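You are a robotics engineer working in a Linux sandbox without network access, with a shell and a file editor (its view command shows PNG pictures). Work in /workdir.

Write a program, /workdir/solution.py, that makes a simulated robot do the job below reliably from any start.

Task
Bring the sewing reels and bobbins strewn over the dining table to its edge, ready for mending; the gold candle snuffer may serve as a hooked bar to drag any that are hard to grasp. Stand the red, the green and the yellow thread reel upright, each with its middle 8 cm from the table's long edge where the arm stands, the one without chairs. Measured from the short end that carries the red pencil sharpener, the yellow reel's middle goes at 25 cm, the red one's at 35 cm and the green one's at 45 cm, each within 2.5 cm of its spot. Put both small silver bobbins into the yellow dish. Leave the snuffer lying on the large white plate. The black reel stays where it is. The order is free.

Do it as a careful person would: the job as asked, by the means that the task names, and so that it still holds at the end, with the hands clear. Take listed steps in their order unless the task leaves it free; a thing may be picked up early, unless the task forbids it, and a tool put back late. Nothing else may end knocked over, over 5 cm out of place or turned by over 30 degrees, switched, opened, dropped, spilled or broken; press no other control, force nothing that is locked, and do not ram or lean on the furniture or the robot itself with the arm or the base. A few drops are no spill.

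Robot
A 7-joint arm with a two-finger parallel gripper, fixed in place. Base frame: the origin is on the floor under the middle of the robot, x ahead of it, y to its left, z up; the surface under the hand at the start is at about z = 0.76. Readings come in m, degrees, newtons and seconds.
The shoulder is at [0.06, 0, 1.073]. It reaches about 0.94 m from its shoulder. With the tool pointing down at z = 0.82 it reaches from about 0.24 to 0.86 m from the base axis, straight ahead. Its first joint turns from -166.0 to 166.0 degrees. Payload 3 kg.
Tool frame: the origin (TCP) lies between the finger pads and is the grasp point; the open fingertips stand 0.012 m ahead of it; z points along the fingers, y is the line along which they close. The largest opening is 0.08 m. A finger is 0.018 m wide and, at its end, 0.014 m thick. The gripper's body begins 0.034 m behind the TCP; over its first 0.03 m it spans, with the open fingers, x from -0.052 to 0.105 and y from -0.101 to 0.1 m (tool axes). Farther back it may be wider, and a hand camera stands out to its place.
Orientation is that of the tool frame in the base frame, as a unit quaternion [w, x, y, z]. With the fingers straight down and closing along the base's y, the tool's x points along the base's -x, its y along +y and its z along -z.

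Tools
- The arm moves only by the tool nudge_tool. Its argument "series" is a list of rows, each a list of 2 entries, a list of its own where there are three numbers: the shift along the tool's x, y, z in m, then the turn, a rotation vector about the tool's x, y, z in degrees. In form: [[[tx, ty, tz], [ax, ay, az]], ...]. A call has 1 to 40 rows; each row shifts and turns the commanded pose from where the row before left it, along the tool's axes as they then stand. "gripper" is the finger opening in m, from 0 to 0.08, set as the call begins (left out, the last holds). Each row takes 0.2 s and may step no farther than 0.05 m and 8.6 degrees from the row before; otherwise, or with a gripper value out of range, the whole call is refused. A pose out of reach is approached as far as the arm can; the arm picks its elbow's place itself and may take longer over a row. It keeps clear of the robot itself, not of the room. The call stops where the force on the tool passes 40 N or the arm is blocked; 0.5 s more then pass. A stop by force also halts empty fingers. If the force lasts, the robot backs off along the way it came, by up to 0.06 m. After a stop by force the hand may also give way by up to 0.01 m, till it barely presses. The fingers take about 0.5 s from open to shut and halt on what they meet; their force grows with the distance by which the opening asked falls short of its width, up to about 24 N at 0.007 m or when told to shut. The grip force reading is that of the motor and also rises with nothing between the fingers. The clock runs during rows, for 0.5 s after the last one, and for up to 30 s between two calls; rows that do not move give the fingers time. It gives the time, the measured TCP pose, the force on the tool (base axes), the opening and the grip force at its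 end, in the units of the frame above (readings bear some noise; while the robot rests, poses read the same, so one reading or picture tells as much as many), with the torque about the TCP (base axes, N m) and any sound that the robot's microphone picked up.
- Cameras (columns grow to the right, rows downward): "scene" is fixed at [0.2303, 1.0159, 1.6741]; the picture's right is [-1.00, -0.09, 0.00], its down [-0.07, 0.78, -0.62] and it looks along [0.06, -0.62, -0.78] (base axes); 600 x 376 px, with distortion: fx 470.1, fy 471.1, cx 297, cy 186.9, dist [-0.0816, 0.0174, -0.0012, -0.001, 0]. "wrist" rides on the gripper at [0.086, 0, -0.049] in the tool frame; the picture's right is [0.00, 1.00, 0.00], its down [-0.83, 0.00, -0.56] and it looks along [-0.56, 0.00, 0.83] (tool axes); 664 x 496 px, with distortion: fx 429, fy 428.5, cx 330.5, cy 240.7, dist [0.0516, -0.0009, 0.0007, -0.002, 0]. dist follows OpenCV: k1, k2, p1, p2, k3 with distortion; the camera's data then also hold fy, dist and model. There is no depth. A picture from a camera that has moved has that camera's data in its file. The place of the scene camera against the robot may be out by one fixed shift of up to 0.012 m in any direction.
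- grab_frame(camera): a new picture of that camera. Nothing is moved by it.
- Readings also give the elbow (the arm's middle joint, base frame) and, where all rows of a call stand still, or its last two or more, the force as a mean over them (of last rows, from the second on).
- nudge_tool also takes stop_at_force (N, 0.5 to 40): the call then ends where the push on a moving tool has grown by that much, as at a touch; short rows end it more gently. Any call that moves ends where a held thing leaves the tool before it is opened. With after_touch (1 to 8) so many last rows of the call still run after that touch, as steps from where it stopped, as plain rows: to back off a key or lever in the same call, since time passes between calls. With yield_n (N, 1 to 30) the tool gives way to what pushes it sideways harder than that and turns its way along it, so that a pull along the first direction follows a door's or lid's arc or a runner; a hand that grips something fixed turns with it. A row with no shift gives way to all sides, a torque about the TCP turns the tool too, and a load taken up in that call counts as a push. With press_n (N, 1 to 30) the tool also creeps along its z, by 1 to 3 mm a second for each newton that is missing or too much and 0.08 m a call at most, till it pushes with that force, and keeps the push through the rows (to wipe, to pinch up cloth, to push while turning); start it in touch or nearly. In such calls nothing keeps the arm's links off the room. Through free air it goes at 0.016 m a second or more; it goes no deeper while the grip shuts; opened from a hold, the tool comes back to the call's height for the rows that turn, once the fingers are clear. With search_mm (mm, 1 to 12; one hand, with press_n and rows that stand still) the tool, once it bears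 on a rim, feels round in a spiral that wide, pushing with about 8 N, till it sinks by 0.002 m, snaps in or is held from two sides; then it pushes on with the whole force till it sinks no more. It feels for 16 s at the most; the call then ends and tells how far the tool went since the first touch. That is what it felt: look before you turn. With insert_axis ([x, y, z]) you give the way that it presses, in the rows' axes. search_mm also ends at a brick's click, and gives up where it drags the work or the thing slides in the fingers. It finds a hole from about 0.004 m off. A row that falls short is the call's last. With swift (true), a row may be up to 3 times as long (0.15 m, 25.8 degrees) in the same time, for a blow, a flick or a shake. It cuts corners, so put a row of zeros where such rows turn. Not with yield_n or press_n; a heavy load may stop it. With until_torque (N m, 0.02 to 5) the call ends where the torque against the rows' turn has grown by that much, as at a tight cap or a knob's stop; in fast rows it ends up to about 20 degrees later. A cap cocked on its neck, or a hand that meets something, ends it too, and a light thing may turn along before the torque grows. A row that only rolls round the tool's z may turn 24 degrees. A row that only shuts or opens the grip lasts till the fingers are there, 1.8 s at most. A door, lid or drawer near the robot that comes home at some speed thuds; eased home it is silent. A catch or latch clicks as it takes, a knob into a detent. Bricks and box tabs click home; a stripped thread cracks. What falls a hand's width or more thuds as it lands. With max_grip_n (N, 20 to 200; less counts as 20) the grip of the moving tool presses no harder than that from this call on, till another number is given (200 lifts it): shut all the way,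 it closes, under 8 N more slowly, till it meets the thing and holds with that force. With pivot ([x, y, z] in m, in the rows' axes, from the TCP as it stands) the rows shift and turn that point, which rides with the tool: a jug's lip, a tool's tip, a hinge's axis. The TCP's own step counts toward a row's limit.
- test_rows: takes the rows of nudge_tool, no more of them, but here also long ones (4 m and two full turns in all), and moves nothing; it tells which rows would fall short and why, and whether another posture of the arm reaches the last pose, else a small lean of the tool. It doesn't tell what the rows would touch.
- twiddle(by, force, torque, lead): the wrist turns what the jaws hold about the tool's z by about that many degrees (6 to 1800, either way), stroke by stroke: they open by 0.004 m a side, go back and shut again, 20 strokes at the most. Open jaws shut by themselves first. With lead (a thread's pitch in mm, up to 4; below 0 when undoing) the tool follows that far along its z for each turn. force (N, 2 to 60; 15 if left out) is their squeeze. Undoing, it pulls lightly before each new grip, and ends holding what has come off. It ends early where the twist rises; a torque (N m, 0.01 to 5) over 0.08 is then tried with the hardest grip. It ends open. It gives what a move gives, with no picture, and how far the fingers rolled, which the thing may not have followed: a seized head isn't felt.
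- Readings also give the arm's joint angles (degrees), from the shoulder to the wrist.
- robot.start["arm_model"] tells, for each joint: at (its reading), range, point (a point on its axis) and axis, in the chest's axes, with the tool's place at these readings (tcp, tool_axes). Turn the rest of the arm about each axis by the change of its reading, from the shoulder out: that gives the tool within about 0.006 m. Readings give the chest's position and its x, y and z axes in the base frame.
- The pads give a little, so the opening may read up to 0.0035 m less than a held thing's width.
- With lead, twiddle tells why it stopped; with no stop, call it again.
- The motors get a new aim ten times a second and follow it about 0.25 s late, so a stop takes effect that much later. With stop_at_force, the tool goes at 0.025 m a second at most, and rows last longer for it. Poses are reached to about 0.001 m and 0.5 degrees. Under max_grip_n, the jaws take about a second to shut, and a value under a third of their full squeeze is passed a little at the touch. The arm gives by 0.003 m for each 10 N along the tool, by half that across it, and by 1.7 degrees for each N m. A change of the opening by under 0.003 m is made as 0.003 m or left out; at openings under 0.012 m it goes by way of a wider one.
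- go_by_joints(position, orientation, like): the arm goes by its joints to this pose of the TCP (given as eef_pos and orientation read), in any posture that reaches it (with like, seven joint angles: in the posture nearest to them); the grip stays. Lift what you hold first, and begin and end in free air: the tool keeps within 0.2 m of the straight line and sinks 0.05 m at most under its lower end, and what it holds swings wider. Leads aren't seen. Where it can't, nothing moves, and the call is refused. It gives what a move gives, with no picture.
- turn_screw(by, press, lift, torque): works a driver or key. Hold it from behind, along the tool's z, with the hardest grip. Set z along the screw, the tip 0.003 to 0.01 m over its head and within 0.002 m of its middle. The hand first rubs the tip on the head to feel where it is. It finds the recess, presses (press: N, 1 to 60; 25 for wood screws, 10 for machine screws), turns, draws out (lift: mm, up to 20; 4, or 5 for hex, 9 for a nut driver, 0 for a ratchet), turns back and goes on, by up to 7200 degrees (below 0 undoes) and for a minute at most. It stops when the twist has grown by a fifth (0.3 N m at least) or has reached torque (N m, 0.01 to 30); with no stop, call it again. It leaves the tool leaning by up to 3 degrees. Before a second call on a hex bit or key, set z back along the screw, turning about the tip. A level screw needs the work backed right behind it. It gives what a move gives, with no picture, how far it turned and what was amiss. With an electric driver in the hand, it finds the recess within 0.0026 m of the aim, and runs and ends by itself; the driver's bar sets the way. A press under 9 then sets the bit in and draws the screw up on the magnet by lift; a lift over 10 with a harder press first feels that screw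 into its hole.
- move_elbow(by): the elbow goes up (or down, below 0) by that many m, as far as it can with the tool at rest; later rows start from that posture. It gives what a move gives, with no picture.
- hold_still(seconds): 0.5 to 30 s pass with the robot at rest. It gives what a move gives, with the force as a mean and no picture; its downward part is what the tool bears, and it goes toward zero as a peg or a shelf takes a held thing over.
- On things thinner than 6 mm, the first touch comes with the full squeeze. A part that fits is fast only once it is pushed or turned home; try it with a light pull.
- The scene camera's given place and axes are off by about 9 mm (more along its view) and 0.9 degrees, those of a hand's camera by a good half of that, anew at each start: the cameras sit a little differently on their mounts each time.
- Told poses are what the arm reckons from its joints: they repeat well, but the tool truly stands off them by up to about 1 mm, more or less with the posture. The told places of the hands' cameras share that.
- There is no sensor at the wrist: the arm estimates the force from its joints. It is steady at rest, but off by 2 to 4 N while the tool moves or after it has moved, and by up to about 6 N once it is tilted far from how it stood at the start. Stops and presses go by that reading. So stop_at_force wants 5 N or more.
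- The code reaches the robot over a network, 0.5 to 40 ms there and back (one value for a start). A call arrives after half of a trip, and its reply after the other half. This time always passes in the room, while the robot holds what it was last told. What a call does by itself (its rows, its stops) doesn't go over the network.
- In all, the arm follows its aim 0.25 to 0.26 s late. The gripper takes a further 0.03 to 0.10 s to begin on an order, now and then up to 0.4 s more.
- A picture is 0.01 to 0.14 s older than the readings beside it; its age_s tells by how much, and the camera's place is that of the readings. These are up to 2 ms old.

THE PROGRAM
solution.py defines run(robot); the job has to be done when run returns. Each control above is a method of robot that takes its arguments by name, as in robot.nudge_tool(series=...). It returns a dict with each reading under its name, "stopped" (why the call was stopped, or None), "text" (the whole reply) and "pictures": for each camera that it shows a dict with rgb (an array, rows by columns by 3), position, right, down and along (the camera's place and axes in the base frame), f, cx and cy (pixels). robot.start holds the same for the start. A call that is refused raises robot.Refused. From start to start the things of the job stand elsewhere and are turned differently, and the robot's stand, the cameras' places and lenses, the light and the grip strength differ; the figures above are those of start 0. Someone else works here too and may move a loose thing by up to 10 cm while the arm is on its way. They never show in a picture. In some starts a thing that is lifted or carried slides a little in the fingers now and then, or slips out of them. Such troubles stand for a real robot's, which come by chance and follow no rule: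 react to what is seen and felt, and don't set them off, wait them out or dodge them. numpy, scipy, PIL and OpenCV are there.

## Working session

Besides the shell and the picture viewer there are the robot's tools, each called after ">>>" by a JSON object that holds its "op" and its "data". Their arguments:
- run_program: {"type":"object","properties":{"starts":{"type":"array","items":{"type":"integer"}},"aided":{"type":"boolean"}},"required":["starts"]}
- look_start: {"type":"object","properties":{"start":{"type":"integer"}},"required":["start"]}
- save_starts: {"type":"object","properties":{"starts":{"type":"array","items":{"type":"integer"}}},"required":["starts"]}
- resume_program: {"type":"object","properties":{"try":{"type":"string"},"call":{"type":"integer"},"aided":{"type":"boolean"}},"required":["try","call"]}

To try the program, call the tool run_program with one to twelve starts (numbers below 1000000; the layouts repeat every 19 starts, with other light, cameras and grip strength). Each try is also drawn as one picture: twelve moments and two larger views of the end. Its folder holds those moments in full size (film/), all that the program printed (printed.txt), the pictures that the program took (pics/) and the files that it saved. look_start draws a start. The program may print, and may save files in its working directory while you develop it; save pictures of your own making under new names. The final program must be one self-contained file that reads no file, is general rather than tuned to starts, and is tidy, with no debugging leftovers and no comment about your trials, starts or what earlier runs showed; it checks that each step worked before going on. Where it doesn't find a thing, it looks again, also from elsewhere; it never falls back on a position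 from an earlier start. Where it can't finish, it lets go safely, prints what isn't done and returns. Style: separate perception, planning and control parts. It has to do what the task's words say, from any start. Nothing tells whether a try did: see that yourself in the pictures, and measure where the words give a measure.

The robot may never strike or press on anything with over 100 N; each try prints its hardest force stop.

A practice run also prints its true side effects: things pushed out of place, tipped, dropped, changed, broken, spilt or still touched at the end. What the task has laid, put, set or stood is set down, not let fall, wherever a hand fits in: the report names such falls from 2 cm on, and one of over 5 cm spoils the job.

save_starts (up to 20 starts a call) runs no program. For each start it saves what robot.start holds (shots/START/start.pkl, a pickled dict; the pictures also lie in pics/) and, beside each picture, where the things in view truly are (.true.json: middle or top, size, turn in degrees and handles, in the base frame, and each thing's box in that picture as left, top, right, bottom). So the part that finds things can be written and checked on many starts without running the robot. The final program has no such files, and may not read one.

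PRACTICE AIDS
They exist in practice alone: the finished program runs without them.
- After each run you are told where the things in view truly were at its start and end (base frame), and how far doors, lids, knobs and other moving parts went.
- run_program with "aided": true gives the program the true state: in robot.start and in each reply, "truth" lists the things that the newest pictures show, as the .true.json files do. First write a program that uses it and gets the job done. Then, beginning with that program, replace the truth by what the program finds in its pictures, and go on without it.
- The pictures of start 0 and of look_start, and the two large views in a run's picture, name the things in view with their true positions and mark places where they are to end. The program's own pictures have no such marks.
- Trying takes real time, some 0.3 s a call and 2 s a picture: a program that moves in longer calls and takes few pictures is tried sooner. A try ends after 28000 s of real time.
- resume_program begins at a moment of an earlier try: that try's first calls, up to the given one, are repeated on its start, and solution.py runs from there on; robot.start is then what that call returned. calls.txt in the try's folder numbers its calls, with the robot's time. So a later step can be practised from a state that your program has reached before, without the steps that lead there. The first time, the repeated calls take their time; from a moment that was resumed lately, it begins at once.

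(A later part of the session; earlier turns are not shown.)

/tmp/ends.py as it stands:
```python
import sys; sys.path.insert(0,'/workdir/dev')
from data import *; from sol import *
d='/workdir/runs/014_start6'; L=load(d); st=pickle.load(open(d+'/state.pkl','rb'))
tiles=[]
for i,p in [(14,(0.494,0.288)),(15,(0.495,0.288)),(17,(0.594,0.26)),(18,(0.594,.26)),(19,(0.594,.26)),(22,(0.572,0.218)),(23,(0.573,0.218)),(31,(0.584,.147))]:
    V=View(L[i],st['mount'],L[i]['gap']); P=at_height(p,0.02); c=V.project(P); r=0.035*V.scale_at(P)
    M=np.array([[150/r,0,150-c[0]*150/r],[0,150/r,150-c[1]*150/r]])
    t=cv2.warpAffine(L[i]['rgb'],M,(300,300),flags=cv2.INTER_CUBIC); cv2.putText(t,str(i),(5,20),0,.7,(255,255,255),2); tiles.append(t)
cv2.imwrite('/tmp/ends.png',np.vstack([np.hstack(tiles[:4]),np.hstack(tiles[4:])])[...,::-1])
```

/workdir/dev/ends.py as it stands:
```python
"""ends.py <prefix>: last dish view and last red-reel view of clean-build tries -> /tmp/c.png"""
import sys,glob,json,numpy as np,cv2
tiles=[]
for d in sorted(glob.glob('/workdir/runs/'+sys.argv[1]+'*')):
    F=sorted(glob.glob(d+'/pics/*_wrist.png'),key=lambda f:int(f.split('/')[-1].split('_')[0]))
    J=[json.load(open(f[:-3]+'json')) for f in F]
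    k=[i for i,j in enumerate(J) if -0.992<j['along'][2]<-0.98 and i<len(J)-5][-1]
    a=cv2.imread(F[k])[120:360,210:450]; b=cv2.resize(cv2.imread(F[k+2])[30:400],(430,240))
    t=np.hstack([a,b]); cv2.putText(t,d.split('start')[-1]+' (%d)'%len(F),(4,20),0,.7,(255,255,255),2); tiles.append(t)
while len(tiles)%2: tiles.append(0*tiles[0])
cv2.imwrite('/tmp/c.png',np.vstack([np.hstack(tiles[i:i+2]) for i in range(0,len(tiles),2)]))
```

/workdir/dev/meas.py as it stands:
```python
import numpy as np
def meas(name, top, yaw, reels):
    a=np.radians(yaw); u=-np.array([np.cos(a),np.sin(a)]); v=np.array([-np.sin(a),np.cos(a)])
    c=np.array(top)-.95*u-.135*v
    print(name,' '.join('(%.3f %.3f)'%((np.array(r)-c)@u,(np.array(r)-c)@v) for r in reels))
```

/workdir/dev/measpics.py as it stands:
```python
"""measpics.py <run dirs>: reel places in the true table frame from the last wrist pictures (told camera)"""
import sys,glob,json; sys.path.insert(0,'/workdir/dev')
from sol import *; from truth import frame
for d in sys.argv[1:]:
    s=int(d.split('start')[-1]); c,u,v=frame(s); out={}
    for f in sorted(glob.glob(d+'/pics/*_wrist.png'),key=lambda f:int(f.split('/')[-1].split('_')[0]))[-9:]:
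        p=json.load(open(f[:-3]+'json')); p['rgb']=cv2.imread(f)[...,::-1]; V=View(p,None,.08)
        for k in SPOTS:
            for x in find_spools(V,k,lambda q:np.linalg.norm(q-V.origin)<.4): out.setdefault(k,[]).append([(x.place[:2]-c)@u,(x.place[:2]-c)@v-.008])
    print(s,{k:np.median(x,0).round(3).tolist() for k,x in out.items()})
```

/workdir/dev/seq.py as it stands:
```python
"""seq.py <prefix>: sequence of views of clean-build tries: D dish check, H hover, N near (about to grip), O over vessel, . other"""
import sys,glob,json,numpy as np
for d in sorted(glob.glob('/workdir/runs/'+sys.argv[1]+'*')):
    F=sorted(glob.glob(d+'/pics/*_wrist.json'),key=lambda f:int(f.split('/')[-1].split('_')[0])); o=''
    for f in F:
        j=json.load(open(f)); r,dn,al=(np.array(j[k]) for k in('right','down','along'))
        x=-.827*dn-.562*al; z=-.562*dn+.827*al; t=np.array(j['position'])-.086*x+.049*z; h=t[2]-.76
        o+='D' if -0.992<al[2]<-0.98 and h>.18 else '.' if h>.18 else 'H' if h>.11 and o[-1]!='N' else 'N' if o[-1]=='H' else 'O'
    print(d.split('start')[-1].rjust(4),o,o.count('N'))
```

>>> {"op": "run_program", "data": {"starts": [50,51,52,53,55,56,57,58,59,60,61,62]}}

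```text
start 50: the program ran to its end; ended at 262 s after 190 calls; force stops 0; side effects: none; picture: runs/026_start50/film.png
truly, at the start (base frame, m): reel of thread middle [0.481, 0.281, 0.78], turned -65.0 degrees; front of the dining table top [0.177, 0.612, 0.76], turned -45.0 degrees; reel of thread middle [0.447, 0.475, 0.78], turned -71.0 degrees; reel of thread middle [0.472, 0.402, 0.78], turned 157.0 degrees; bobbin middle [0.173, 0.598, 0.766], turned 53.0 degrees; sweet dish middle [0.356, 0.523, 0.778], turned 42.0 degrees; bobbin middle [0.646, 0.245, 0.766], turned -86.0 degrees; candle snuffer middle [0.597, 0.494, 0.774], turned -136.0 degrees; side plate middle [0.092, 0.754, 0.77], turned 31.0 degrees; sponge middle [0.67, 0.424, 0.776]; long lighter middle [0.571, 0.579, 0.77], turned 45.0 degrees; long lighter button middle [0.558, 0.566, 0.784], slid to -0.0 (shut 0.0, open 0.005); tin of shoe polish middle [0.754, 0.31, 0.768], turned -45.0 degrees
truly, at the end (base frame, m): reel of thread middle [0.633, 0.077, 0.78], turned -97.0 degrees; front of the dining table top [0.177, 0.612, 0.76], turned -45.0 degrees; reel of thread middle [0.562, 0.149, 0.78], turned -113.0 degrees; reel of thread middle [0.493, 0.22, 0.78], turned 139.0 degrees; bobbin middle [0.355, 0.511, 0.77], turned 55.0 degrees; sweet dish middle [0.358, 0.523, 0.778], turned 42.0 degrees; bobbin middle [0.362, 0.533, 0.77], turned -47.0 degrees; candle snuffer middle [0.068, 0.763, 0.791], turned -20.0 degrees; side plate middle [0.092, 0.754, 0.77], turned 31.0 degrees; calculator equals key middle [0.262, 0.806, 0.776], slid to -0.0 (shut 0.0, open 0.002); calculator back key middle [0.243, 0.826, 0.776], slid to -0.0 (shut 0.0, open 0.002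); calculator zero key middle [0.223, 0.846, 0.776], slid to -0.0 (shut 0.0, open 0.002); calculator clear key middle [0.204, 0.865, 0.776], slid to -0.0 (shut 0.0, open 0.002); calculator plus key middle [0.282, 0.825, 0.776], slid to -0.0 (shut 0.0, open 0.002); calculator three key middle [0.262, 0.845, 0.776], slid to -0.0 (shut 0.0, open 0.002); calculator two key middle [0.242, 0.864, 0.776], slid to -0.0 (shut 0.0, open 0.002)
truly, parts that move: long lighter button slides from 0 (shut) to 5 (open) mm: -0 at the start, -0 to -0 on the way, -0 at the end; tv remote channel down key slides from 0 (shut) to 2 (open) mm: -0 at the start, -0 to -0 on the way, -0 at the end; calculator equals key slides from 0 (shut) to 2 (open) mm: -0 at the start, -0 to -0 on the way, -0 at the end; calculator back key slides from 0 (shut) to 2 (open) mm: -0 at the start, -0 to -0 on the way, -0 at the end; calculator plus key slides from 0 (shut) to 2 (open) mm: -0 at the start, -0 to -0 on the way, -0 at the end; calculator zero key slides from 0 (shut) to 2 (open) mm: -0 at the start, -0 to -0 on the way, -0 at the end; tv remote channel up key slides from 0 (shut) to 2 (open) mm: -0 at the start, -0 to -0 on the way, -0 at the end; tv remote three key slides from 0 (shut) to 2 (open) mm: -0 at the start, -0 to -0 on the way, -0 at the end
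Done: the reels stand on their spots, the bobbins are in the dish, the snuffer is on the plate.

start 51: the program ran to its end; ended at 266 s after 200 calls; force stops 0; side effects: none; picture: runs/026_start51/film.png
truly, at the start (base frame, m): reel of thread middle [0.657, 0.042, 0.78], turned -169.0 degrees; front of the dining table top [0.199, 0.637, 0.76], turned -49.0 degrees; reel of thread middle [0.435, 0.406, 0.78], turned 117.0 degrees; reel of thread middle [0.362, 0.313, 0.78], turned 18.0 degrees; bobbin middle [0.504, 0.424, 0.766], turned 169.0 degrees; sweet dish middle [0.329, 0.438, 0.778], turned 114.0 degrees; bobbin middle [0.771, 0.113, 0.766], turned -63.0 degrees; candle snuffer middle [0.682, 0.558, 0.774], turned 46.0 degrees; side plate middle [0.124, 0.708, 0.77], turned -91.0 degrees
truly, at the end (base frame, m): reel of thread middle [0.623, 0.077, 0.78], turned -165.0 degrees; front of the dining table top [0.199, 0.637, 0.76], turned -49.0 degrees; reel of thread middle [0.558, 0.153, 0.78], turned 87.0 degrees; reel of thread middle [0.492, 0.228, 0.78], turned 0.0 degrees; bobbin middle [0.335, 0.447, 0.77], turned -175.0 degrees; sweet dish middle [0.329, 0.437, 0.778], turned 115.0 degrees; bobbin middle [0.321, 0.43, 0.77], turned -43.0 degrees; candle snuffer middle [0.123, 0.683, 0.791], turned 90.0 degrees; side plate middle [0.124, 0.708, 0.77], turned -91.0 degrees; calculator equals key middle [0.296, 0.825, 0.776], slid to -0.0 (shut 0.0, open 0.002); calculator back key middle [0.277, 0.846, 0.776], slid to -0.0 (shut 0.0, open 0.002); calculator zero key middle [0.259, 0.867, 0.776], slid to -0.0 (shut 0.0, open 0.002); calculator clear key middle [0.241, 0.888, 0.776], slid to -0.0 (shut 0.0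, open 0.002); tv remote one key middle [0.363, 0.766, 0.778], slid to -0.0 (shut 0.0, open 0.002); calculator plus key middle [0.316, 0.843, 0.776], slid to -0.0 (shut 0.0, open 0.002); tv remote two key middle [0.37, 0.755, 0.778], slid to -0.0 (shut 0.0, open 0.002)
truly, parts that move: tv remote three key slides from 0 (shut) to 2 (open) mm: -0 at the start, -0 to -0 on the way, -0 at the end; tv remote two key slides from 0 (shut) to 2 (open) mm: -0 at the start, -0 to -0 on the way, -0 at the end; tv remote one key slides from 0 (shut) to 2 (open) mm: -0 at the start, -0 to -0 on the way, -0 at the end; tv remote channel down key slides from 0 (shut) to 2 (open) mm: -0 at the start, -0 to -0 on the way, -0 at the end; calculator equals key slides from 0 (shut) to 2 (open) mm: -0 at the start, -0 to -0 on the way, -0 at the end; calculator back key slides from 0 (shut) to 2 (open) mm: -0 at the start, -0 to -0 on the way, -0 at the end; calculator zero key slides from 0 (shut) to 2 (open) mm: -0 at the start, -0 to -0 on the way, -0 at the end; calculator clear key slides from 0 (shut) to 2 (open) mm: -0 at the start, -0 to -0 on the way, -0 at the end
Done: the reels stand on their spots, the bobbins are in the dish, the snuffer is on the plate.

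start 52: the program ran to its end; ended at 252 s after 185 calls; force stops 0; side effects: none; picture: runs/026_start52/film.png
truly, at the start (base frame, m): reel of thread middle [0.411, 0.37, 0.78], turned 93.0 degrees; front of the dining table top [0.174, 0.563, 0.76], turned -45.0 degrees; reel of thread middle [0.498, 0.246, 0.78], turned -17.0 degrees; reel of thread middle [0.513, 0.386, 0.78], turned -108.0 degrees; bobbin middle [0.428, 0.469, 0.766], turned -22.0 degrees; sweet dish middle [0.338, 0.278, 0.778], turned 48.0 degrees; bobbin middle [0.629, 0.239, 0.766], turned 170.0 degrees; candle snuffer middle [0.686, 0.567, 0.774], turned 40.0 degrees; side plate middle [0.185, 0.516, 0.77], turned -69.0 degrees; long lighter middle [0.568, 0.531, 0.77], turned 45.0 degrees; long lighter button middle [0.556, 0.519, 0.784], slid to -0.0 (shut 0.0, open 0.005); sponge middle [0.668, 0.377, 0.776]
truly, at the end (base frame, m): reel of thread middle [0.632, 0.03, 0.78], turned 49.0 degrees; front of the dining table top [0.174, 0.563, 0.76], turned -45.0 degrees; reel of thread middle [0.561, 0.102, 0.78], turned -33.0 degrees; reel of thread middle [0.491, 0.172, 0.78], turned -127.0 degrees; bobbin middle [0.329, 0.27, 0.77], turned -29.0 degrees; sweet dish middle [0.338, 0.279, 0.778], turned 49.0 degrees; bobbin middle [0.346, 0.288, 0.77], turned -179.0 degrees; candle snuffer middle [0.176, 0.493, 0.791], turned 70.0 degrees; side plate middle [0.185, 0.516, 0.77], turned -69.0 degrees; tv remote three key middle [0.345, 0.681, 0.778], slid to -0.0 (shut 0.0, open 0.002); tv remote two key middle [0.337, 0.691, 0.778], slid to -0.0 (shut 0.0, open 0.002); tv remote one key middle [0.33, 0.702, 0.778], slid to -0.0 (shut 0.0, open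 0.002); calculator equals key middle [0.259, 0.757, 0.776], slid to -0.0 (shut 0.0, open 0.002); tv remote channel down key middle [0.355, 0.705, 0.779], slid to -0.0 (shut 0.0, open 0.002); calculator back key middle [0.239, 0.777, 0.776], slid to -0.0 (shut 0.0, open 0.002); calculator zero key middle [0.219, 0.797, 0.776], slid to -0.0 (shut 0.0, open 0.002)
truly, parts that move: long lighter button slides from 0 (shut) to 5 (open) mm: -0 at the start, -0 to -0 on the way, -0 at the end; tv remote three key slides from 0 (shut) to 2 (open) mm: -0 at the start, -0 to -0 on the way, -0 at the end; tv remote two key slides from 0 (shut) to 2 (open) mm: -0 at the start, -0 to -0 on the way, -0 at the end; tv remote one key slides from 0 (shut) to 2 (open) mm: -0 at the start, -0 to -0 on the way, -0 at the end; calculator equals key slides from 0 (shut) to 2 (open) mm: -0 at the start, -0 to -0 on the way, -0 at the end; calculator back key slides from 0 (shut) to 2 (open) mm: -0 at the start, -0 to -0 on the way, -0 at the end; tv remote channel down key slides from 0 (shut) to 2 (open) mm: -0 at the start, -0 to -0 on the way, -0 at the end; calculator zero key slides from 0 (shut) to 2 (open) mm: -0 at the start, -0 to -0 on the way, -0 at the end
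Done: the reels stand on their spots, the bobbins are in the dish, the snuffer is on the plate.

start 53: the program ran to its end; ended at 241 s after 185 calls; force stops 0; side effects: none; picture: runs/026_start53/film.png
truly, at the start (base frame, m): reel of thread middle [0.559, 0.285, 0.78], turned -90.0 degrees; front of the dining table top [0.144, 0.68, 0.76], turned -44.0 degrees; reel of thread middle [0.648, 0.34, 0.78], turned 96.0 degrees; reel of thread middle [0.421, 0.582, 0.78], turned 38.0 degrees; bobbin middle [0.365, 0.445, 0.766], turned 171.0 degrees; sweet dish middle [0.41, 0.365, 0.778], turned -157.0 degrees; bobbin middle [0.748, 0.159, 0.766], turned 138.0 degrees; candle snuffer middle [0.605, 0.611, 0.774], turned 46.0 degrees; side plate middle [0.149, 0.666, 0.77], turned -156.0 degrees
truly, at the end (base frame, m): reel of thread middle [0.612, 0.156, 0.78], turned -104.0 degrees; front of the dining table top [0.144, 0.68, 0.76], turned -44.0 degrees; reel of thread middle [0.541, 0.225, 0.78], turned 95.0 degrees; reel of thread middle [0.47, 0.296, 0.78], turned 28.0 degrees; bobbin middle [0.419, 0.37, 0.77], turned -177.0 degrees; sweet dish middle [0.41, 0.363, 0.778], turned -155.0 degrees; bobbin middle [0.402, 0.357, 0.77], turned 162.0 degrees; candle snuffer middle [0.145, 0.64, 0.791], turned 80.0 degrees; side plate middle [0.149, 0.666, 0.77], turned -156.0 degrees; tv remote three key middle [0.312, 0.802, 0.778], slid to -0.0 (shut 0.0, open 0.002); tv remote two key middle [0.304, 0.812, 0.778], slid to -0.0 (shut 0.0, open 0.002); tv remote one key middle [0.296, 0.822, 0.778], slid to -0.0 (shut 0.0, open 0.002); calculator equals key middle [0.224, 0.876, 0.776], slid to -0.0 (shut 0.0, open 0.002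); calculator back key middle [0.204, 0.895, 0.776], slid to -0.0 (shut 0.0, open 0.002); tv remote channel down key middle [0.321, 0.825, 0.779], slid to -0.0 (shut 0.0, open 0.002); calculator zero key middle [0.184, 0.914, 0.776], slid to -0.0 (shut 0.0, open 0.002)
truly, parts that move: tv remote three key slides from 0 (shut) to 2 (open) mm: -0 at the start, -0 to -0 on the way, -0 at the end; tv remote two key slides from 0 (shut) to 2 (open) mm: -0 at the start, -0 to -0 on the way, -0 at the end; tv remote one key slides from 0 (shut) to 2 (open) mm: -0 at the start, -0 to -0 on the way, -0 at the end; calculator equals key slides from 0 (shut) to 2 (open) mm: -0 at the start, -0 to -0 on the way, -0 at the end; calculator back key slides from 0 (shut) to 2 (open) mm: -0 at the start, -0 to -0 on the way, -0 at the end; calculator plus key slides from 0 (shut) to 2 (open) mm: -0 at the start, -0 to -0 on the way, -0 at the end; calculator three key slides from 0 (shut) to 2 (open) mm: -0 at the start, -0 to -0 on the way, -0 at the end; calculator zero key slides from 0 (shut) to 2 (open) mm: -0 at the start, -0 to -0 on the way, -0 at the end
Done: the reels stand on their spots, the bobbins are in the dish, the snuffer is on the plate.

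start 55: the program ran to its end; ended at 243 s after 184 calls; force stops 0; side effects: none; picture: runs/026_start55/film.png
truly, at the start (base frame, m): reel of thread middle [0.435, 0.188, 0.78], turned -137.0 degrees; front of the dining table top [0.208, 0.627, 0.76], turned -51.0 degrees; reel of thread middle [0.642, 0.217, 0.78], turned 15.0 degrees; reel of thread middle [0.45, 0.388, 0.78], turned -39.0 degrees; bobbin middle [0.265, 0.557, 0.766], turned -179.0 degrees; sweet dish middle [0.376, 0.288, 0.778], turned 36.0 degrees; bobbin middle [0.658, 0.153, 0.766], turned 123.0 degrees; candle snuffer middle [0.738, 0.55, 0.774], turned 43.0 degrees; side plate middle [0.093, 0.773, 0.77], turned 4.0 degrees
truly, at the end (base frame, m): reel of thread middle [0.609, 0.049, 0.78], turned -160.0 degrees; front of the dining table top [0.208, 0.627, 0.76], turned -51.0 degrees; reel of thread middle [0.545, 0.129, 0.78], turned 6.0 degrees; reel of thread middle [0.483, 0.205, 0.78], turned -57.0 degrees; sweet dish middle [0.375, 0.288, 0.778], turned 35.0 degrees; bobbin middle [0.366, 0.28, 0.77], turned 180.0 degrees; candle snuffer middle [0.093, 0.746, 0.791], turned 90.0 degrees; side plate middle [0.093, 0.773, 0.77], turned 4.0 degrees; calculator clear key middle [0.26, 0.876, 0.776], slid to -0.0 (shut 0.0, open 0.002); calculator zero key middle [0.278, 0.855, 0.776], slid to -0.0 (shut 0.0, open 0.002); calculator back key middle [0.296, 0.833, 0.776], slid to -0.0 (shut 0.0, open 0.002); calculator equals key middle [0.313, 0.811, 0.776], slid to -0.0 (shut 0.0, open 0.002); calculator one key middle [0.281, 0.893, 0.776], slid to -0.0 (shut 0.0, open 0.002); calculator two key middle [0.299, 0.872, 0.776], slid to -0.0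 (shut 0.0, open 0.002); calculator three key middle [0.317, 0.85, 0.776], slid to -0.0 (shut 0.0, open 0.002); calculator plus key middle [0.334, 0.828, 0.776], slid to -0.0 (shut 0.0, open 0.002)
truly, parts that move: tv remote three key slides from 0 (shut) to 2 (open) mm: -0 at the start, -0 to -0 on the way, -0 at the end; tv remote two key slides from 0 (shut) to 2 (open) mm: -0 at the start, -0 to -0 on the way, -0 at the end; tv remote one key slides from 0 (shut) to 2 (open) mm: -0 at the start, -0 to -0 on the way, -0 at the end; calculator equals key slides from 0 (shut) to 2 (open) mm: -0 at the start, -0 to -0 on the way, -0 at the end; calculator back key slides from 0 (shut) to 2 (open) mm: -0 at the start, -0 to -0 on the way, -0 at the end; calculator zero key slides from 0 (shut) to 2 (open) mm: -0 at the start, -0 to -0 on the way, -0 at the end; calculator clear key slides from 0 (shut) to 2 (open) mm: -0 at the start, -0 to -0 on the way, -0 at the end; tv remote channel down key slides from 0 (shut) to 2 (open) mm: -0 at the start, -0 to -0 on the way, -0 at the end
Done: the reels stand on their spots, the bobbins are in the dish, the snuffer is on the plate.

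start 56: the program ran to its end; ended at 249 s after 185 calls; force stops 0; side effects: none; picture: runs/026_start56/film.png
truly, at the start (base frame, m): reel of thread middle [0.461, 0.426, 0.78], turned -61.0 degrees; front of the dining table top [0.111, 0.614, 0.76], turned -41.0 degrees; reel of thread middle [0.573, 0.214, 0.78], turned 76.0 degrees; reel of thread middle [0.473, 0.356, 0.78], turned 71.0 degrees; bobbin middle [0.335, 0.572, 0.766], turned -63.0 degrees; sweet dish middle [0.238, 0.439, 0.778], turned -73.0 degrees; bobbin middle [0.494, 0.279, 0.766], turned 80.0 degrees; candle snuffer middle [0.589, 0.578, 0.774], turned 40.0 degrees; side plate middle [0.057, 0.689, 0.77], turned -104.0 degrees
truly, at the end (base frame, m): reel of thread middle [0.611, 0.121, 0.78], turned -94.0 degrees; front of the dining table top [0.111, 0.614, 0.76], turned -41.0 degrees; reel of thread middle [0.535, 0.186, 0.78], turned 74.0 degrees; reel of thread middle [0.459, 0.25, 0.78], turned 62.0 degrees; bobbin middle [0.236, 0.429, 0.77], turned -60.0 degrees; sweet dish middle [0.239, 0.44, 0.778], turned -73.0 degrees; candle snuffer middle [0.052, 0.663, 0.791], turned 80.0 degrees; side plate middle [0.057, 0.689, 0.77], turned -104.0 degrees; calculator equals key middle [0.18, 0.814, 0.776], slid to -0.0 (shut 0.0, open 0.002); calculator back key middle [0.158, 0.832, 0.776], slid to -0.0 (shut 0.0, open 0.002); calculator zero key middle [0.137, 0.851, 0.776], slid to -0.0 (shut 0.0, open 0.002); calculator clear key middle [0.116, 0.869, 0.776], slid to -0.0 (shut 0.0, open 0.002); tv remote one key middle [0.255, 0.765, 0.778], slid to -0.0 (shut 0.0, open 0.002); tv remote two key middle [0.263, 0.755, 0.778], slid to -0.0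 (shut 0.0, open 0.002); calculator plus key middle [0.197, 0.835, 0.776], slid to -0.0 (shut 0.0, open 0.002); calculator three key middle [0.176, 0.853, 0.776], slid to -0.0 (shut 0.0, open 0.002)
truly, parts that move: long lighter button slides from 0 (shut) to 5 (open) mm: -0 at the start, -0 to -0 on the way, -0 at the end; tv remote three key slides from 0 (shut) to 2 (open) mm: -0 at the start, -0 to -0 on the way, -0 at the end; tv remote two key slides from 0 (shut) to 2 (open) mm: -0 at the start, -0 to -0 on the way, -0 at the end; tv remote one key slides from 0 (shut) to 2 (open) mm: -0 at the start, -0 to -0 on the way, -0 at the end; calculator equals key slides from 0 (shut) to 2 (open) mm: -0 at the start, -0 to -0 on the way, -0 at the end; tv remote channel down key slides from 0 (shut) to 2 (open) mm: -0 at the start, -0 to -0 on the way, -0 at the end; calculator back key slides from 0 (shut) to 2 (open) mm: -0 at the start, -0 to -0 on the way, -0 at the end; calculator zero key slides from 0 (shut) to 2 (open) mm: -0 at the start, -0 to -0 on the way, -0 at the end
Done: the reels stand on their spots, the bobbins are in the dish, the snuffer is on the plate.

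start 57: the program ran to its end; ended at 240 s after 181 calls; force stops 0; side effects: none; picture: runs/026_start57/film.png
truly, at the start (base frame, m): reel of thread middle [0.504, 0.412, 0.78], turned -41.0 degrees; front of the dining table top [0.135, 0.631, 0.76], turned -38.0 degrees; reel of thread middle [0.485, 0.322, 0.78], turned -52.0 degrees; reel of thread middle [0.415, 0.449, 0.78], turned -74.0 degrees; bobbin middle [0.335, 0.535, 0.766], turned -49.0 degrees; sweet dish middle [0.326, 0.382, 0.778], turned 125.0 degrees; bobbin middle [0.713, 0.118, 0.766], turned -166.0 degrees; candle snuffer middle [0.56, 0.588, 0.774], turned -138.0 degrees; side plate middle [0.118, 0.616, 0.77], turned -157.0 degrees
truly, at the end (base frame, m): reel of thread middle [0.654, 0.157, 0.78], turned -68.0 degrees; front of the dining table top [0.135, 0.631, 0.76], turned -38.0 degrees; reel of thread middle [0.575, 0.219, 0.78], turned -66.0 degrees; sweet dish middle [0.328, 0.381, 0.778], turned 126.0 degrees; candle snuffer middle [0.123, 0.641, 0.791], turned -100.0 degrees; side plate middle [0.118, 0.616, 0.77], turned -157.0 degrees; calculator equals key middle [0.196, 0.834, 0.776], slid to -0.0 (shut 0.0, open 0.002); calculator back key middle [0.174, 0.852, 0.776], slid to -0.0 (shut 0.0, open 0.002); tv remote one key middle [0.273, 0.788, 0.778], slid to -0.0 (shut 0.0, open 0.002); tv remote two key middle [0.282, 0.779, 0.778], slid to -0.0 (shut 0.0, open 0.002); tv remote three key middle [0.291, 0.769, 0.778], slid to -0.0 (shut 0.0, open 0.002); calculator zero key middle [0.152, 0.869, 0.776], slid to -0.0 (shut 0.0, open 0.002); calculator plus key middle [0.213, 0.855, 0.776], slid to -0.0 (shut 0.0, open 0.002);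 calculator clear key middle [0.13, 0.886, 0.776], slid to -0.0 (shut 0.0, open 0.002); tv remote channel down key middle [0.298, 0.794, 0.779], slid to -0.0 (shut 0.0, open 0.002); calculator three key middle [0.191, 0.873, 0.776], slid to -0.0 (shut 0.0, open 0.002)
truly, parts that move: calculator equals key slides from 0 (shut) to 2 (open) mm: -0 at the start, -0 to -0 on the way, -0 at the end; tv remote channel down key slides from 0 (shut) to 2 (open) mm: -0 at the start, -0 to -0 on the way, -0 at the end; calculator back key slides from 0 (shut) to 2 (open) mm: -0 at the start, -0 to -0 on the way, -0 at the end; tv remote three key slides from 0 (shut) to 2 (open) mm: -0 at the start, -0 to -0 on the way, -0 at the end; tv remote two key slides from 0 (shut) to 2 (open) mm: -0 at the start, -0 to -0 on the way, -0 at the end; tv remote one key slides from 0 (shut) to 2 (open) mm: -0 at the start, -0 to -0 on the way, -0 at the end; calculator zero key slides from 0 (shut) to 2 (open) mm: -0 at the start, -0 to -0 on the way, -0 at the end; calculator clear key slides from 0 (shut) to 2 (open) mm: -0 at the start, -0 to -0 on the way, -0 at the end
Done: the reels stand on their spots, the bobbins are in the dish, the snuffer is on the plate.

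start 58: the program ran to its end; ended at 237 s after 181 calls; force stops 0; side effects: none; picture: runs/026_start58/film.png
truly, at the start (base frame, m): reel of thread middle [0.51, 0.451, 0.78], turned -36.0 degrees; front of the dining table top [0.156, 0.649, 0.76], turned -44.0 degrees; reel of thread middle [0.619, 0.281, 0.78], turned 152.0 degrees; reel of thread middle [0.247, 0.472, 0.78], turned 121.0 degrees; bobbin middle [0.233, 0.418, 0.766], turned 5.0 degrees; sweet dish middle [0.385, 0.5, 0.778], turned -16.0 degrees; bobbin middle [0.697, 0.214, 0.766], turned 34.0 degrees; candle snuffer middle [0.637, 0.586, 0.774], turned -142.0 degrees; side plate middle [0.099, 0.674, 0.77], turned 102.0 degrees
truly, at the end (base frame, m): reel of thread middle [0.627, 0.127, 0.78], turned -68.0 degrees; front of the dining table top [0.156, 0.649, 0.76], turned -44.0 degrees; reel of thread middle [0.555, 0.196, 0.78], turned 147.0 degrees; reel of thread middle [0.483, 0.266, 0.78], turned 84.0 degrees; bobbin middle [0.38, 0.49, 0.77], turned -6.0 degrees; sweet dish middle [0.386, 0.5, 0.778], turned -16.0 degrees; bobbin middle [0.392, 0.509, 0.77], turned 73.0 degrees; candle snuffer middle [0.102, 0.696, 0.792], turned -100.0 degrees; side plate middle [0.099, 0.674, 0.77], turned 102.0 degrees; calculator equals key middle [0.237, 0.845, 0.776], slid to -0.0 (shut 0.0, open 0.002); calculator back key middle [0.217, 0.864, 0.776], slid to -0.0 (shut 0.0, open 0.002); calculator zero key middle [0.196, 0.884, 0.776], slid to -0.0 (shut 0.0, open 0.002); calculator clear key middle [0.176, 0.903, 0.776], slid to -0.0 (shut 0.0, open 0.002); tv remote one key middle [0.309, 0.791, 0.778], slid to -0.0 (shut 0.0, open 0.002); tv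 remote two key middle [0.317, 0.781, 0.778], slid to -0.0 (shut 0.0, open 0.002); calculator plus key middle [0.255, 0.864, 0.776], slid to -0.0 (shut 0.0, open 0.002)
truly, parts that move: tv remote channel down key slides from 0 (shut) to 2 (open) mm: -0 at the start, -0 to -0 on the way, -0 at the end; calculator equals key slides from 0 (shut) to 2 (open) mm: -0 at the start, -0 to -0 on the way, -0 at the end; calculator back key slides from 0 (shut) to 2 (open) mm: -0 at the start, -0 to -0 on the way, -0 at the end; tv remote three key slides from 0 (shut) to 2 (open) mm: -0 at the start, -0 to -0 on the way, -0 at the end; tv remote two key slides from 0 (shut) to 2 (open) mm: -0 at the start, -0 to -0 on the way, -0 at the end; tv remote one key slides from 0 (shut) to 2 (open) mm: -0 at the start, -0 to -0 on the way, -0 at the end; calculator zero key slides from 0 (shut) to 2 (open) mm: -0 at the start, -0 to -0 on the way, -0 at the end; calculator clear key slides from 0 (shut) to 2 (open) mm: -0 at the start, -0 to -0 on the way, -0 at the end
Done: the reels stand on their spots, the bobbins are in the dish, the snuffer is on the plate.

start 59: the program ran to its end; ended at 239 s after 181 calls; force stops 0; side effects: none; picture: runs/026_start59/film.png
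truly, at the start (base frame, m): reel of thread middle [0.477, -0.032, 0.78], turned -77.0 degrees; front of the dining table top [0.532, 0.422, 0.76], turned -84.0 degrees; reel of thread middle [0.506, 0.035, 0.78], turned 10.0 degrees; reel of thread middle [0.58, 0.046, 0.78], turned 1.0 degrees; bobbin middle [0.639, 0.045, 0.766], turned -157.0 degrees; sweet dish middle [0.632, 0.138, 0.778], turned 2.0 degrees; bobbin middle [0.497, -0.326, 0.766], turned 73.0 degrees; candle snuffer middle [0.897, 0.071, 0.774], turned -163.0 degrees; side plate middle [0.543, 0.458, 0.77], turned 145.0 degrees; tv remote three key middle [0.739, 0.406, 0.778], slid to -0.0 (shut 0.0, open 0.002); tv remote two key middle [0.739, 0.419, 0.778], slid to -0.0 (shut 0.0, open 0.002); tv remote one key middle [0.74, 0.432, 0.778], slid to -0.0 (shut 0.0, open 0.002); calculator equals key middle [0.72, 0.52, 0.776], slid to -0.0 (shut 0.0, open 0.002); calculator back key middle [0.717, 0.547, 0.776], slid to -0.0 (shut 0.0, open 0.002); tv remote channel down key middle [0.761, 0.418, 0.779], slid to -0.0 (shut 0.0, open 0.002); calculator zero key middle [0.714, 0.575, 0.776], slid to -0.0 (shut 0.0, open 0.002)
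truly, at the end (base frame, m): reel of thread middle [0.553, -0.279, 0.78], turned -103.0 degrees; front of the dining table top [0.532, 0.422, 0.76], turned -84.0 degrees; reel of thread middle [0.543, -0.18, 0.78], turned -14.0 degrees; reel of thread middle [0.532, -0.08, 0.78], turned -13.0 degrees; bobbin middle [0.646, 0.135, 0.77], turned -144.0 degrees; sweet dish middle [0.632, 0.138, 0.778], turned 2.0 degrees; bobbin middle [0.62, 0.139, 0.77], turned 102.0 degrees; candle snuffer middle [0.559, 0.478, 0.791], turned -130.0 degrees; side plate middle [0.543, 0.458, 0.77], turned 145.0 degrees; calculator equals key middle [0.72, 0.52, 0.776], slid to -0.0 (shut 0.0, open 0.002); calculator back key middle [0.717, 0.547, 0.776], slid to -0.0 (shut 0.0, open 0.002); calculator zero key middle [0.714, 0.575, 0.776], slid to -0.0 (shut 0.0, open 0.002); tv remote one key middle [0.74, 0.432, 0.778], slid to -0.0 (shut 0.0, open 0.002); tv remote two key middle [0.739, 0.419, 0.778], slid to -0.0 (shut 0.0, open 0.002); tv remote three key middle [0.739, 0.406, 0.778], slid to -0.0 (shut 0.0, open 0.002); calculator clear key middle [0.711, 0.603, 0.776], slid to -0.0 (shut 0.0, open 0.002)
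truly, parts that move: tv remote three key slides from 0 (shut) to 2 (open) mm: -0 at the start, -0 to -0 on the way, -0 at the end; tv remote two key slides from 0 (shut) to 2 (open) mm: -0 at the start, -0 to -0 on the way, -0 at the end; tv remote one key slides from 0 (shut) to 2 (open) mm: -0 at the start, -0 to -0 on the way, -0 at the end; calculator equals key slides from 0 (shut) to 2 (open) mm: -0 at the start, -0 to -0 on the way, -0 at the end; calculator back key slides from 0 (shut) to 2 (open) mm: -0 at the start, -0 to -0 on the way, -0 at the end; tv remote channel down key slides from 0 (shut) to 2 (open) mm: -0 at the start, -0 to -0 on the way, -0 at the end; calculator zero key slides from 0 (shut) to 2 (open) mm: -0 at the start, -0 to -0 on the way, -0 at the end; calculator clear key slides from 0 (shut) to 2 (open) mm: -0 at the start, -0 to -0 on the way, -0 at the end
Done: the reels stand on their spots, the bobbins are in the dish, the snuffer is on the plate.

start 60: the program ran to its end; ended at 255 s after 196 calls; force stops 0; side effects: none; picture: runs/026_start60/film.png
truly, at the start (base frame, m): reel of thread middle [0.656, 0.183, 0.78], turned 166.0 degrees; front of the dining table top [0.214, 0.624, 0.76], turned -47.0 degrees; reel of thread middle [0.549, 0.265, 0.78], turned -114.0 degrees; reel of thread middle [0.519, 0.344, 0.78], turned -50.0 degrees; bobbin middle [0.275, 0.615, 0.766], turned 21.0 degrees; sweet dish middle [0.417, 0.371, 0.778], turned -162.0 degrees; bobbin middle [0.727, 0.119, 0.766], turned 84.0 degrees; candle snuffer middle [0.671, 0.533, 0.774], turned 43.0 degrees; side plate middle [0.109, 0.758, 0.77], turned 70.0 degrees; sponge middle [0.703, 0.425, 0.776]; tin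 of shoe polish middle [0.785, 0.31, 0.768], turned -47.0 degrees
truly, at the end (base frame, m): reel of thread middle [0.657, 0.081, 0.78], turned 157.0 degrees; front of the dining table top [0.214, 0.624, 0.76], turned -47.0 degrees; reel of thread middle [0.589, 0.153, 0.78], turned -125.0 degrees; reel of thread middle [0.521, 0.226, 0.78], turned -60.0 degrees; bobbin middle [0.409, 0.363, 0.77], turned -1.0 degrees; sweet dish middle [0.418, 0.371, 0.778], turned -162.0 degrees; bobbin middle [0.426, 0.379, 0.77], turned 120.0 degrees; candle snuffer middle [0.11, 0.732, 0.791], turned 90.0 degrees; side plate middle [0.109, 0.758, 0.77], turned 70.0 degrees; calculator clear key middle [0.247, 0.877, 0.776], slid to -0.0 (shut 0.0, open 0.002); calculator zero key middle [0.266, 0.857, 0.776], slid to -0.0 (shut 0.0, open 0.002); calculator back key middle [0.285, 0.837, 0.776], slid to -0.0 (shut 0.0, open 0.002); calculator equals key middle [0.304, 0.816, 0.776], slid to -0.0 (shut 0.0, open 0.002); calculator one key middle [0.266, 0.896, 0.776], slid to -0.0 (shut 0.0, open 0.002); calculator two key middle [0.286, 0.875, 0.776], slid to -0.0 (shut 0.0, open 0.002); calculator three key middle [0.305, 0.855, 0.776], slid to -0.0 (shut 0.0, open 0.002)
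truly, parts that move: long lighter button slides from 0 (shut) to 5 (open) mm: -0 at the start, -0 to -0 on the way, -0 at the end; tv remote three key slides from 0 (shut) to 2 (open) mm: -0 at the start, -0 to -0 on the way, -0 at the end; tv remote two key slides from 0 (shut) to 2 (open) mm: -0 at the start, -0 to -0 on the way, -0 at the end; calculator equals key slides from 0 (shut) to 2 (open) mm: -0 at the start, -0 to -0 on the way, -0 at the end; calculator back key slides from 0 (shut) to 2 (open) mm: -0 at the start, -0 to -0 on the way, -0 at the end; tv remote channel down key slides from 0 (shut) to 2 (open) mm: -0 at the start, -0 to -0 on the way, -0 at the end; tv remote one key slides from 0 (shut) to 2 (open) mm: -0 at the start, -0 to -0 on the way, -0 at the end; calculator zero key slides from 0 (shut) to 2 (open) mm: -0 at the start, -0 to -0 on the way, -0 at the end
Done: the reels stand on their spots, the bobbins are in the dish, the snuffer is on the plate.

start 61: the program ran to its end; ended at 249 s after 193 calls; force stops 0; side effects: none; picture: runs/026_start61/film.png
truly, at the start (base frame, m): reel of thread middle [0.478, 0.338, 0.78], turned 125.0 degrees; front of the dining table top [0.207, 0.533, 0.76], turned -49.0 degrees; reel of thread middle [0.415, 0.375, 0.78], turned 146.0 degrees; reel of thread middle [0.545, 0.188, 0.78], turned 26.0 degrees; bobbin middle [0.278, 0.322, 0.766], turned 42.0 degrees; sweet dish middle [0.388, 0.207, 0.778], turned -111.0 degrees; bobbin middle [0.503, 0.038, 0.766], turned -56.0 degrees; candle snuffer middle [0.714, 0.47, 0.774], turned -141.0 degrees; side plate middle [0.075, 0.643, 0.77], turned -29.0 degrees; reel of thread middle [0.796, -0.108,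 0.78], turned -49.0 degrees; tin of shoe polish middle [0.766, 0.199, 0.768], turned -49.0 degrees
truly, at the end (base frame, m): reel of thread middle [0.629, -0.027, 0.78], turned 72.0 degrees; front of the dining table top [0.207, 0.533, 0.76], turned -49.0 degrees; reel of thread middle [0.564, 0.049, 0.78], turned 106.0 degrees; reel of thread middle [0.498, 0.124, 0.78], turned 21.0 degrees; bobbin middle [0.396, 0.214, 0.77], turned 18.0 degrees; sweet dish middle [0.387, 0.208, 0.778], turned -112.0 degrees; bobbin middle [0.377, 0.201, 0.77], turned -29.0 degrees; candle snuffer middle [0.074, 0.668, 0.791], turned -90.0 degrees; side plate middle [0.075, 0.643, 0.77], turned -29.0 degrees; calculator clear key middle [0.249, 0.785, 0.776], slid to -0.0 (shut 0.0, open 0.002); calculator zero key middle [0.267, 0.764, 0.776], slid to -0.0 (shut 0.0, open 0.002); calculator back key middle [0.286, 0.743, 0.776], slid to -0.0 (shut 0.0, open 0.002); calculator equals key middle [0.304, 0.722, 0.776], slid to -0.0 (shut 0.0, open 0.002); calculator one key middle [0.269, 0.803, 0.776], slid to -0.0 (shut 0.0, open 0.002); calculator two key middle [0.287, 0.782, 0.776], slid to -0.0 (shut 0.0, open 0.002); calculator three key middle [0.306, 0.761, 0.776], slid to -0.0 (shut 0.0, open 0.002)
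truly, parts that move: calculator clear key slides from 0 (shut) to 2 (open) mm: -0 at the start, -0 to -0 on the way, -0 at the end; calculator zero key slides from 0 (shut) to 2 (open) mm: -0 at the start, -0 to -0 on the way, -0 at the end; tv remote one key slides from 0 (shut) to 2 (open) mm: -0 at the start, -0 to -0 on the way, -0 at the end; tv remote channel down key slides from 0 (shut) to 2 (open) mm: -0 at the start, -0 to -0 on the way, -0 at the end; tv remote channel up key slides from 0 (shut) to 2 (open) mm: -0 at the start, -0 to -0 on the way, -0 at the end; calculator equals key slides from 0 (shut) to 2 (open) mm: -0 at the start, -0 to -0 on the way, -0 at the end; calculator plus key slides from 0 (shut) to 2 (open) mm: -0 at the start, -0 to -0 on the way, -0 at the end; calculator back key slides from 0 (shut) to 2 (open) mm: -0 at the start, -0 to -0 on the way, -0 at the end
Done: the reels stand on their spots, the bobbins are in the dish, the snuffer is on the plate.

start 62: the program ran to its end; ended at 243 s after 185 calls; force stops 0; side effects: none; picture: runs/026_start62/film.png
truly, at the start (base frame, m): reel of thread middle [0.512, 0.252, 0.78], turned -102.0 degrees; front of the dining table top [0.175, 0.679, 0.76], turned -43.0 degrees; reel of thread middle [0.424, 0.387, 0.78], turned -134.0 degrees; reel of thread middle [0.606, 0.443, 0.78], turned -76.0 degrees; bobbin middle [0.503, 0.404, 0.766], turned -111.0 degrees; sweet dish middle [0.309, 0.472, 0.778], turned 7.0 degrees; bobbin middle [0.75, 0.211, 0.766], turned 97.0 degrees; candle snuffer middle [0.686, 0.637, 0.774], turned 51.0 degrees; side plate middle [0.135, 0.712, 0.77], turned 131.0 degrees
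truly, at the end (base frame, m): reel of thread middle [0.658, 0.168, 0.78], turned -117.0 degrees; front of the dining table top [0.175, 0.679, 0.76], turned -43.0 degrees; reel of thread middle [0.584, 0.236, 0.78], turned -157.0 degrees; reel of thread middle [0.51, 0.304, 0.78], turned -81.0 degrees; bobbin middle [0.316, 0.483, 0.77], turned -92.0 degrees; sweet dish middle [0.31, 0.472, 0.778], turned 7.0 degrees; bobbin middle [0.304, 0.462, 0.77], turned 142.0 degrees; candle snuffer middle [0.134, 0.685, 0.791], turned 90.0 degrees; side plate middle [0.135, 0.712, 0.77], turned 131.0 degrees; calculator equals key middle [0.251, 0.877, 0.776], slid to -0.0 (shut 0.0, open 0.002); calculator back key middle [0.23, 0.896, 0.776], slid to -0.0 (shut 0.0, open 0.002); calculator zero key middle [0.21, 0.915, 0.776], slid to -0.0 (shut 0.0, open 0.002); tv remote one key middle [0.324, 0.825, 0.778], slid to -0.0 (shut 0.0, open 0.002); tv remote two key middle [0.332, 0.815, 0.778], slid to -0.0 (shut 0.0, open 0.002); tv remote three key middle [0.341, 0.805, 0.778], slid to -0.0 (shut 0.0, open 0.002); calculator clear key middle [0.189, 0.934, 0.776], slid to -0.0 (shut 0.0, open 0.002)
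truly, parts that move: tv remote three key slides from 0 (shut) to 2 (open) mm: -0 at the start, -0 to -0 on the way, -0 at the end; tv remote two key slides from 0 (shut) to 2 (open) mm: -0 at the start, -0 to -0 on the way, -0 at the end; calculator equals key slides from 0 (shut) to 2 (open) mm: -0 at the start, -0 to -0 on the way, -0 at the end; tv remote channel down key slides from 0 (shut) to 2 (open) mm: -0 at the start, -0 to -0 on the way, -0 at the end; tv remote one key slides from 0 (shut) to 2 (open) mm: -0 at the start, -0 to -0 on the way, -0 at the end; calculator back key slides from 0 (shut) to 2 (open) mm: -0 at the start, -0 to -0 on the way, -0 at the end; calculator zero key slides from 0 (shut) to 2 (open) mm: -0 at the start, -0 to -0 on the way, -0 at the end; calculator clear key slides from 0 (shut) to 2 (open) mm: -0 at the start, -0 to -0 on the way, -0 at the end
Done: the reels stand on their spots, the bobbins are in the dish, the snuffer is on the plate.
```

```bash
cd /workdir; python3 - <<'E'
import sys; sys.path.insert(0,'/workdir/dev')
from meas import meas
meas(50,[.177,.612],-45,[(.633,.077),(.562,.149),(.493,.22)])
meas(51,[.199,.637],-49,[(.623,.077),(.558,.153),(.492,.228)])
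meas(52,[.174,.563],-45,[(.632,.03),(.561,.102),(.491,.172)])
meas(53,[.144,.68],-44,[(.612,.156),(.541,.225),(.47,.296)])
meas(55,[.208,.627],-51,[(.609,.049),(.545,.129),(.483,.205)])
meas(56,[.111,.614],-41,[(.611,.121),(.535,.186),(.459,.25)])
meas(57,[.135,.631],-38,[(.654,.157),(.575,.219)])
meas(58,[.156,.649],-44,[(.627,.127),(.555,.196),(.483,.266)])
meas(59,[.532,.422],-84,[(.553,-.279),(.543,-.18),(.532,-.08)])
meas(60,[.214,.624],-47,[(.657,.081),(.589,.153),(.521,.226)])
meas(61,[.207,.533],-49,[(.629,-.027),(.564,.049),(.498,.124)])
meas(62,[.175,.679],-43,[(.658,.168),(.584,.236),(.51,.304)])
E
python3 dev/measpics.py runs/026_start57; python3 dev/seq.py 026; python3 dev/ends.py 026; cmp solution.py runs/026_start62/solution.py && echo same
```

```text
50 (0.249 0.079) (0.350 0.080) (0.449 0.081)
51 (0.249 0.088) (0.349 0.088) (0.449 0.088)
52 (0.249 0.082) (0.350 0.083) (0.449 0.083)
53 (0.249 0.083) (0.348 0.083) (0.449 0.085)
55 (0.248 0.083) (0.351 0.083) (0.449 0.083)
56 (0.249 0.091) (0.349 0.090) (0.449 0.089)
57 (0.249 0.081) (0.350 0.081)
58 (0.249 0.087) (0.348 0.086) (0.449 0.087)
59 (0.251 0.083) (0.350 0.083) (0.451 0.083)
60 (0.251 0.089) (0.350 0.088) (0.450 0.088)
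61 (0.251 0.086) (0.351 0.087) (0.450 0.086)
62 (0.248 0.091) (0.349 0.090) (0.449 0.089)
57 {'yellow': [0.249, 0.068], 'red': [0.35, 0.067], 'green': [0.45, 0.069]}
  50 ..............D.HNOD.HNOD.HN..HN..HN.......HNO.....D........ 6
  51 ..............D.HNOD.HN.HNOD.HN..HN..HN.........HNO...D...... 7
  52 ..............D.HNOD.HNOD.HN..HN..HN.........HNO...D...... 6
  53 ..............D.HNOD.HNOD.HN..HN..HN.........HNO...D...... 6
  55 ..............D.HNOD.HNOD.HN..HN..HN.........HNO...D...... 6
  56 ..............D.HNOD.HNOD.HN..HN..HN.........HNO...D...... 6
  57 ..............D.HNOD.HNOD.HN..HN..HN.......HNO...D...... 6
  58 ..............D.HNOD.HNOD.HN..HN..HN.......HNO...D...... 6
  59 ..............D.HNOD.HNOD.HN..HN..HN.......HNO...D...... 6
  60 ..............D.HN.HNOD.HNOD.HN..HN..HN.........HNO...D...... 7
  61 ..............D.HNOD.HNOD.HN.HN..HN..HN.......HNO...D...... 7
  62 ..............D.HNOD.HNOD.HN..HN..HN.........HNO...D...... 6
same
```

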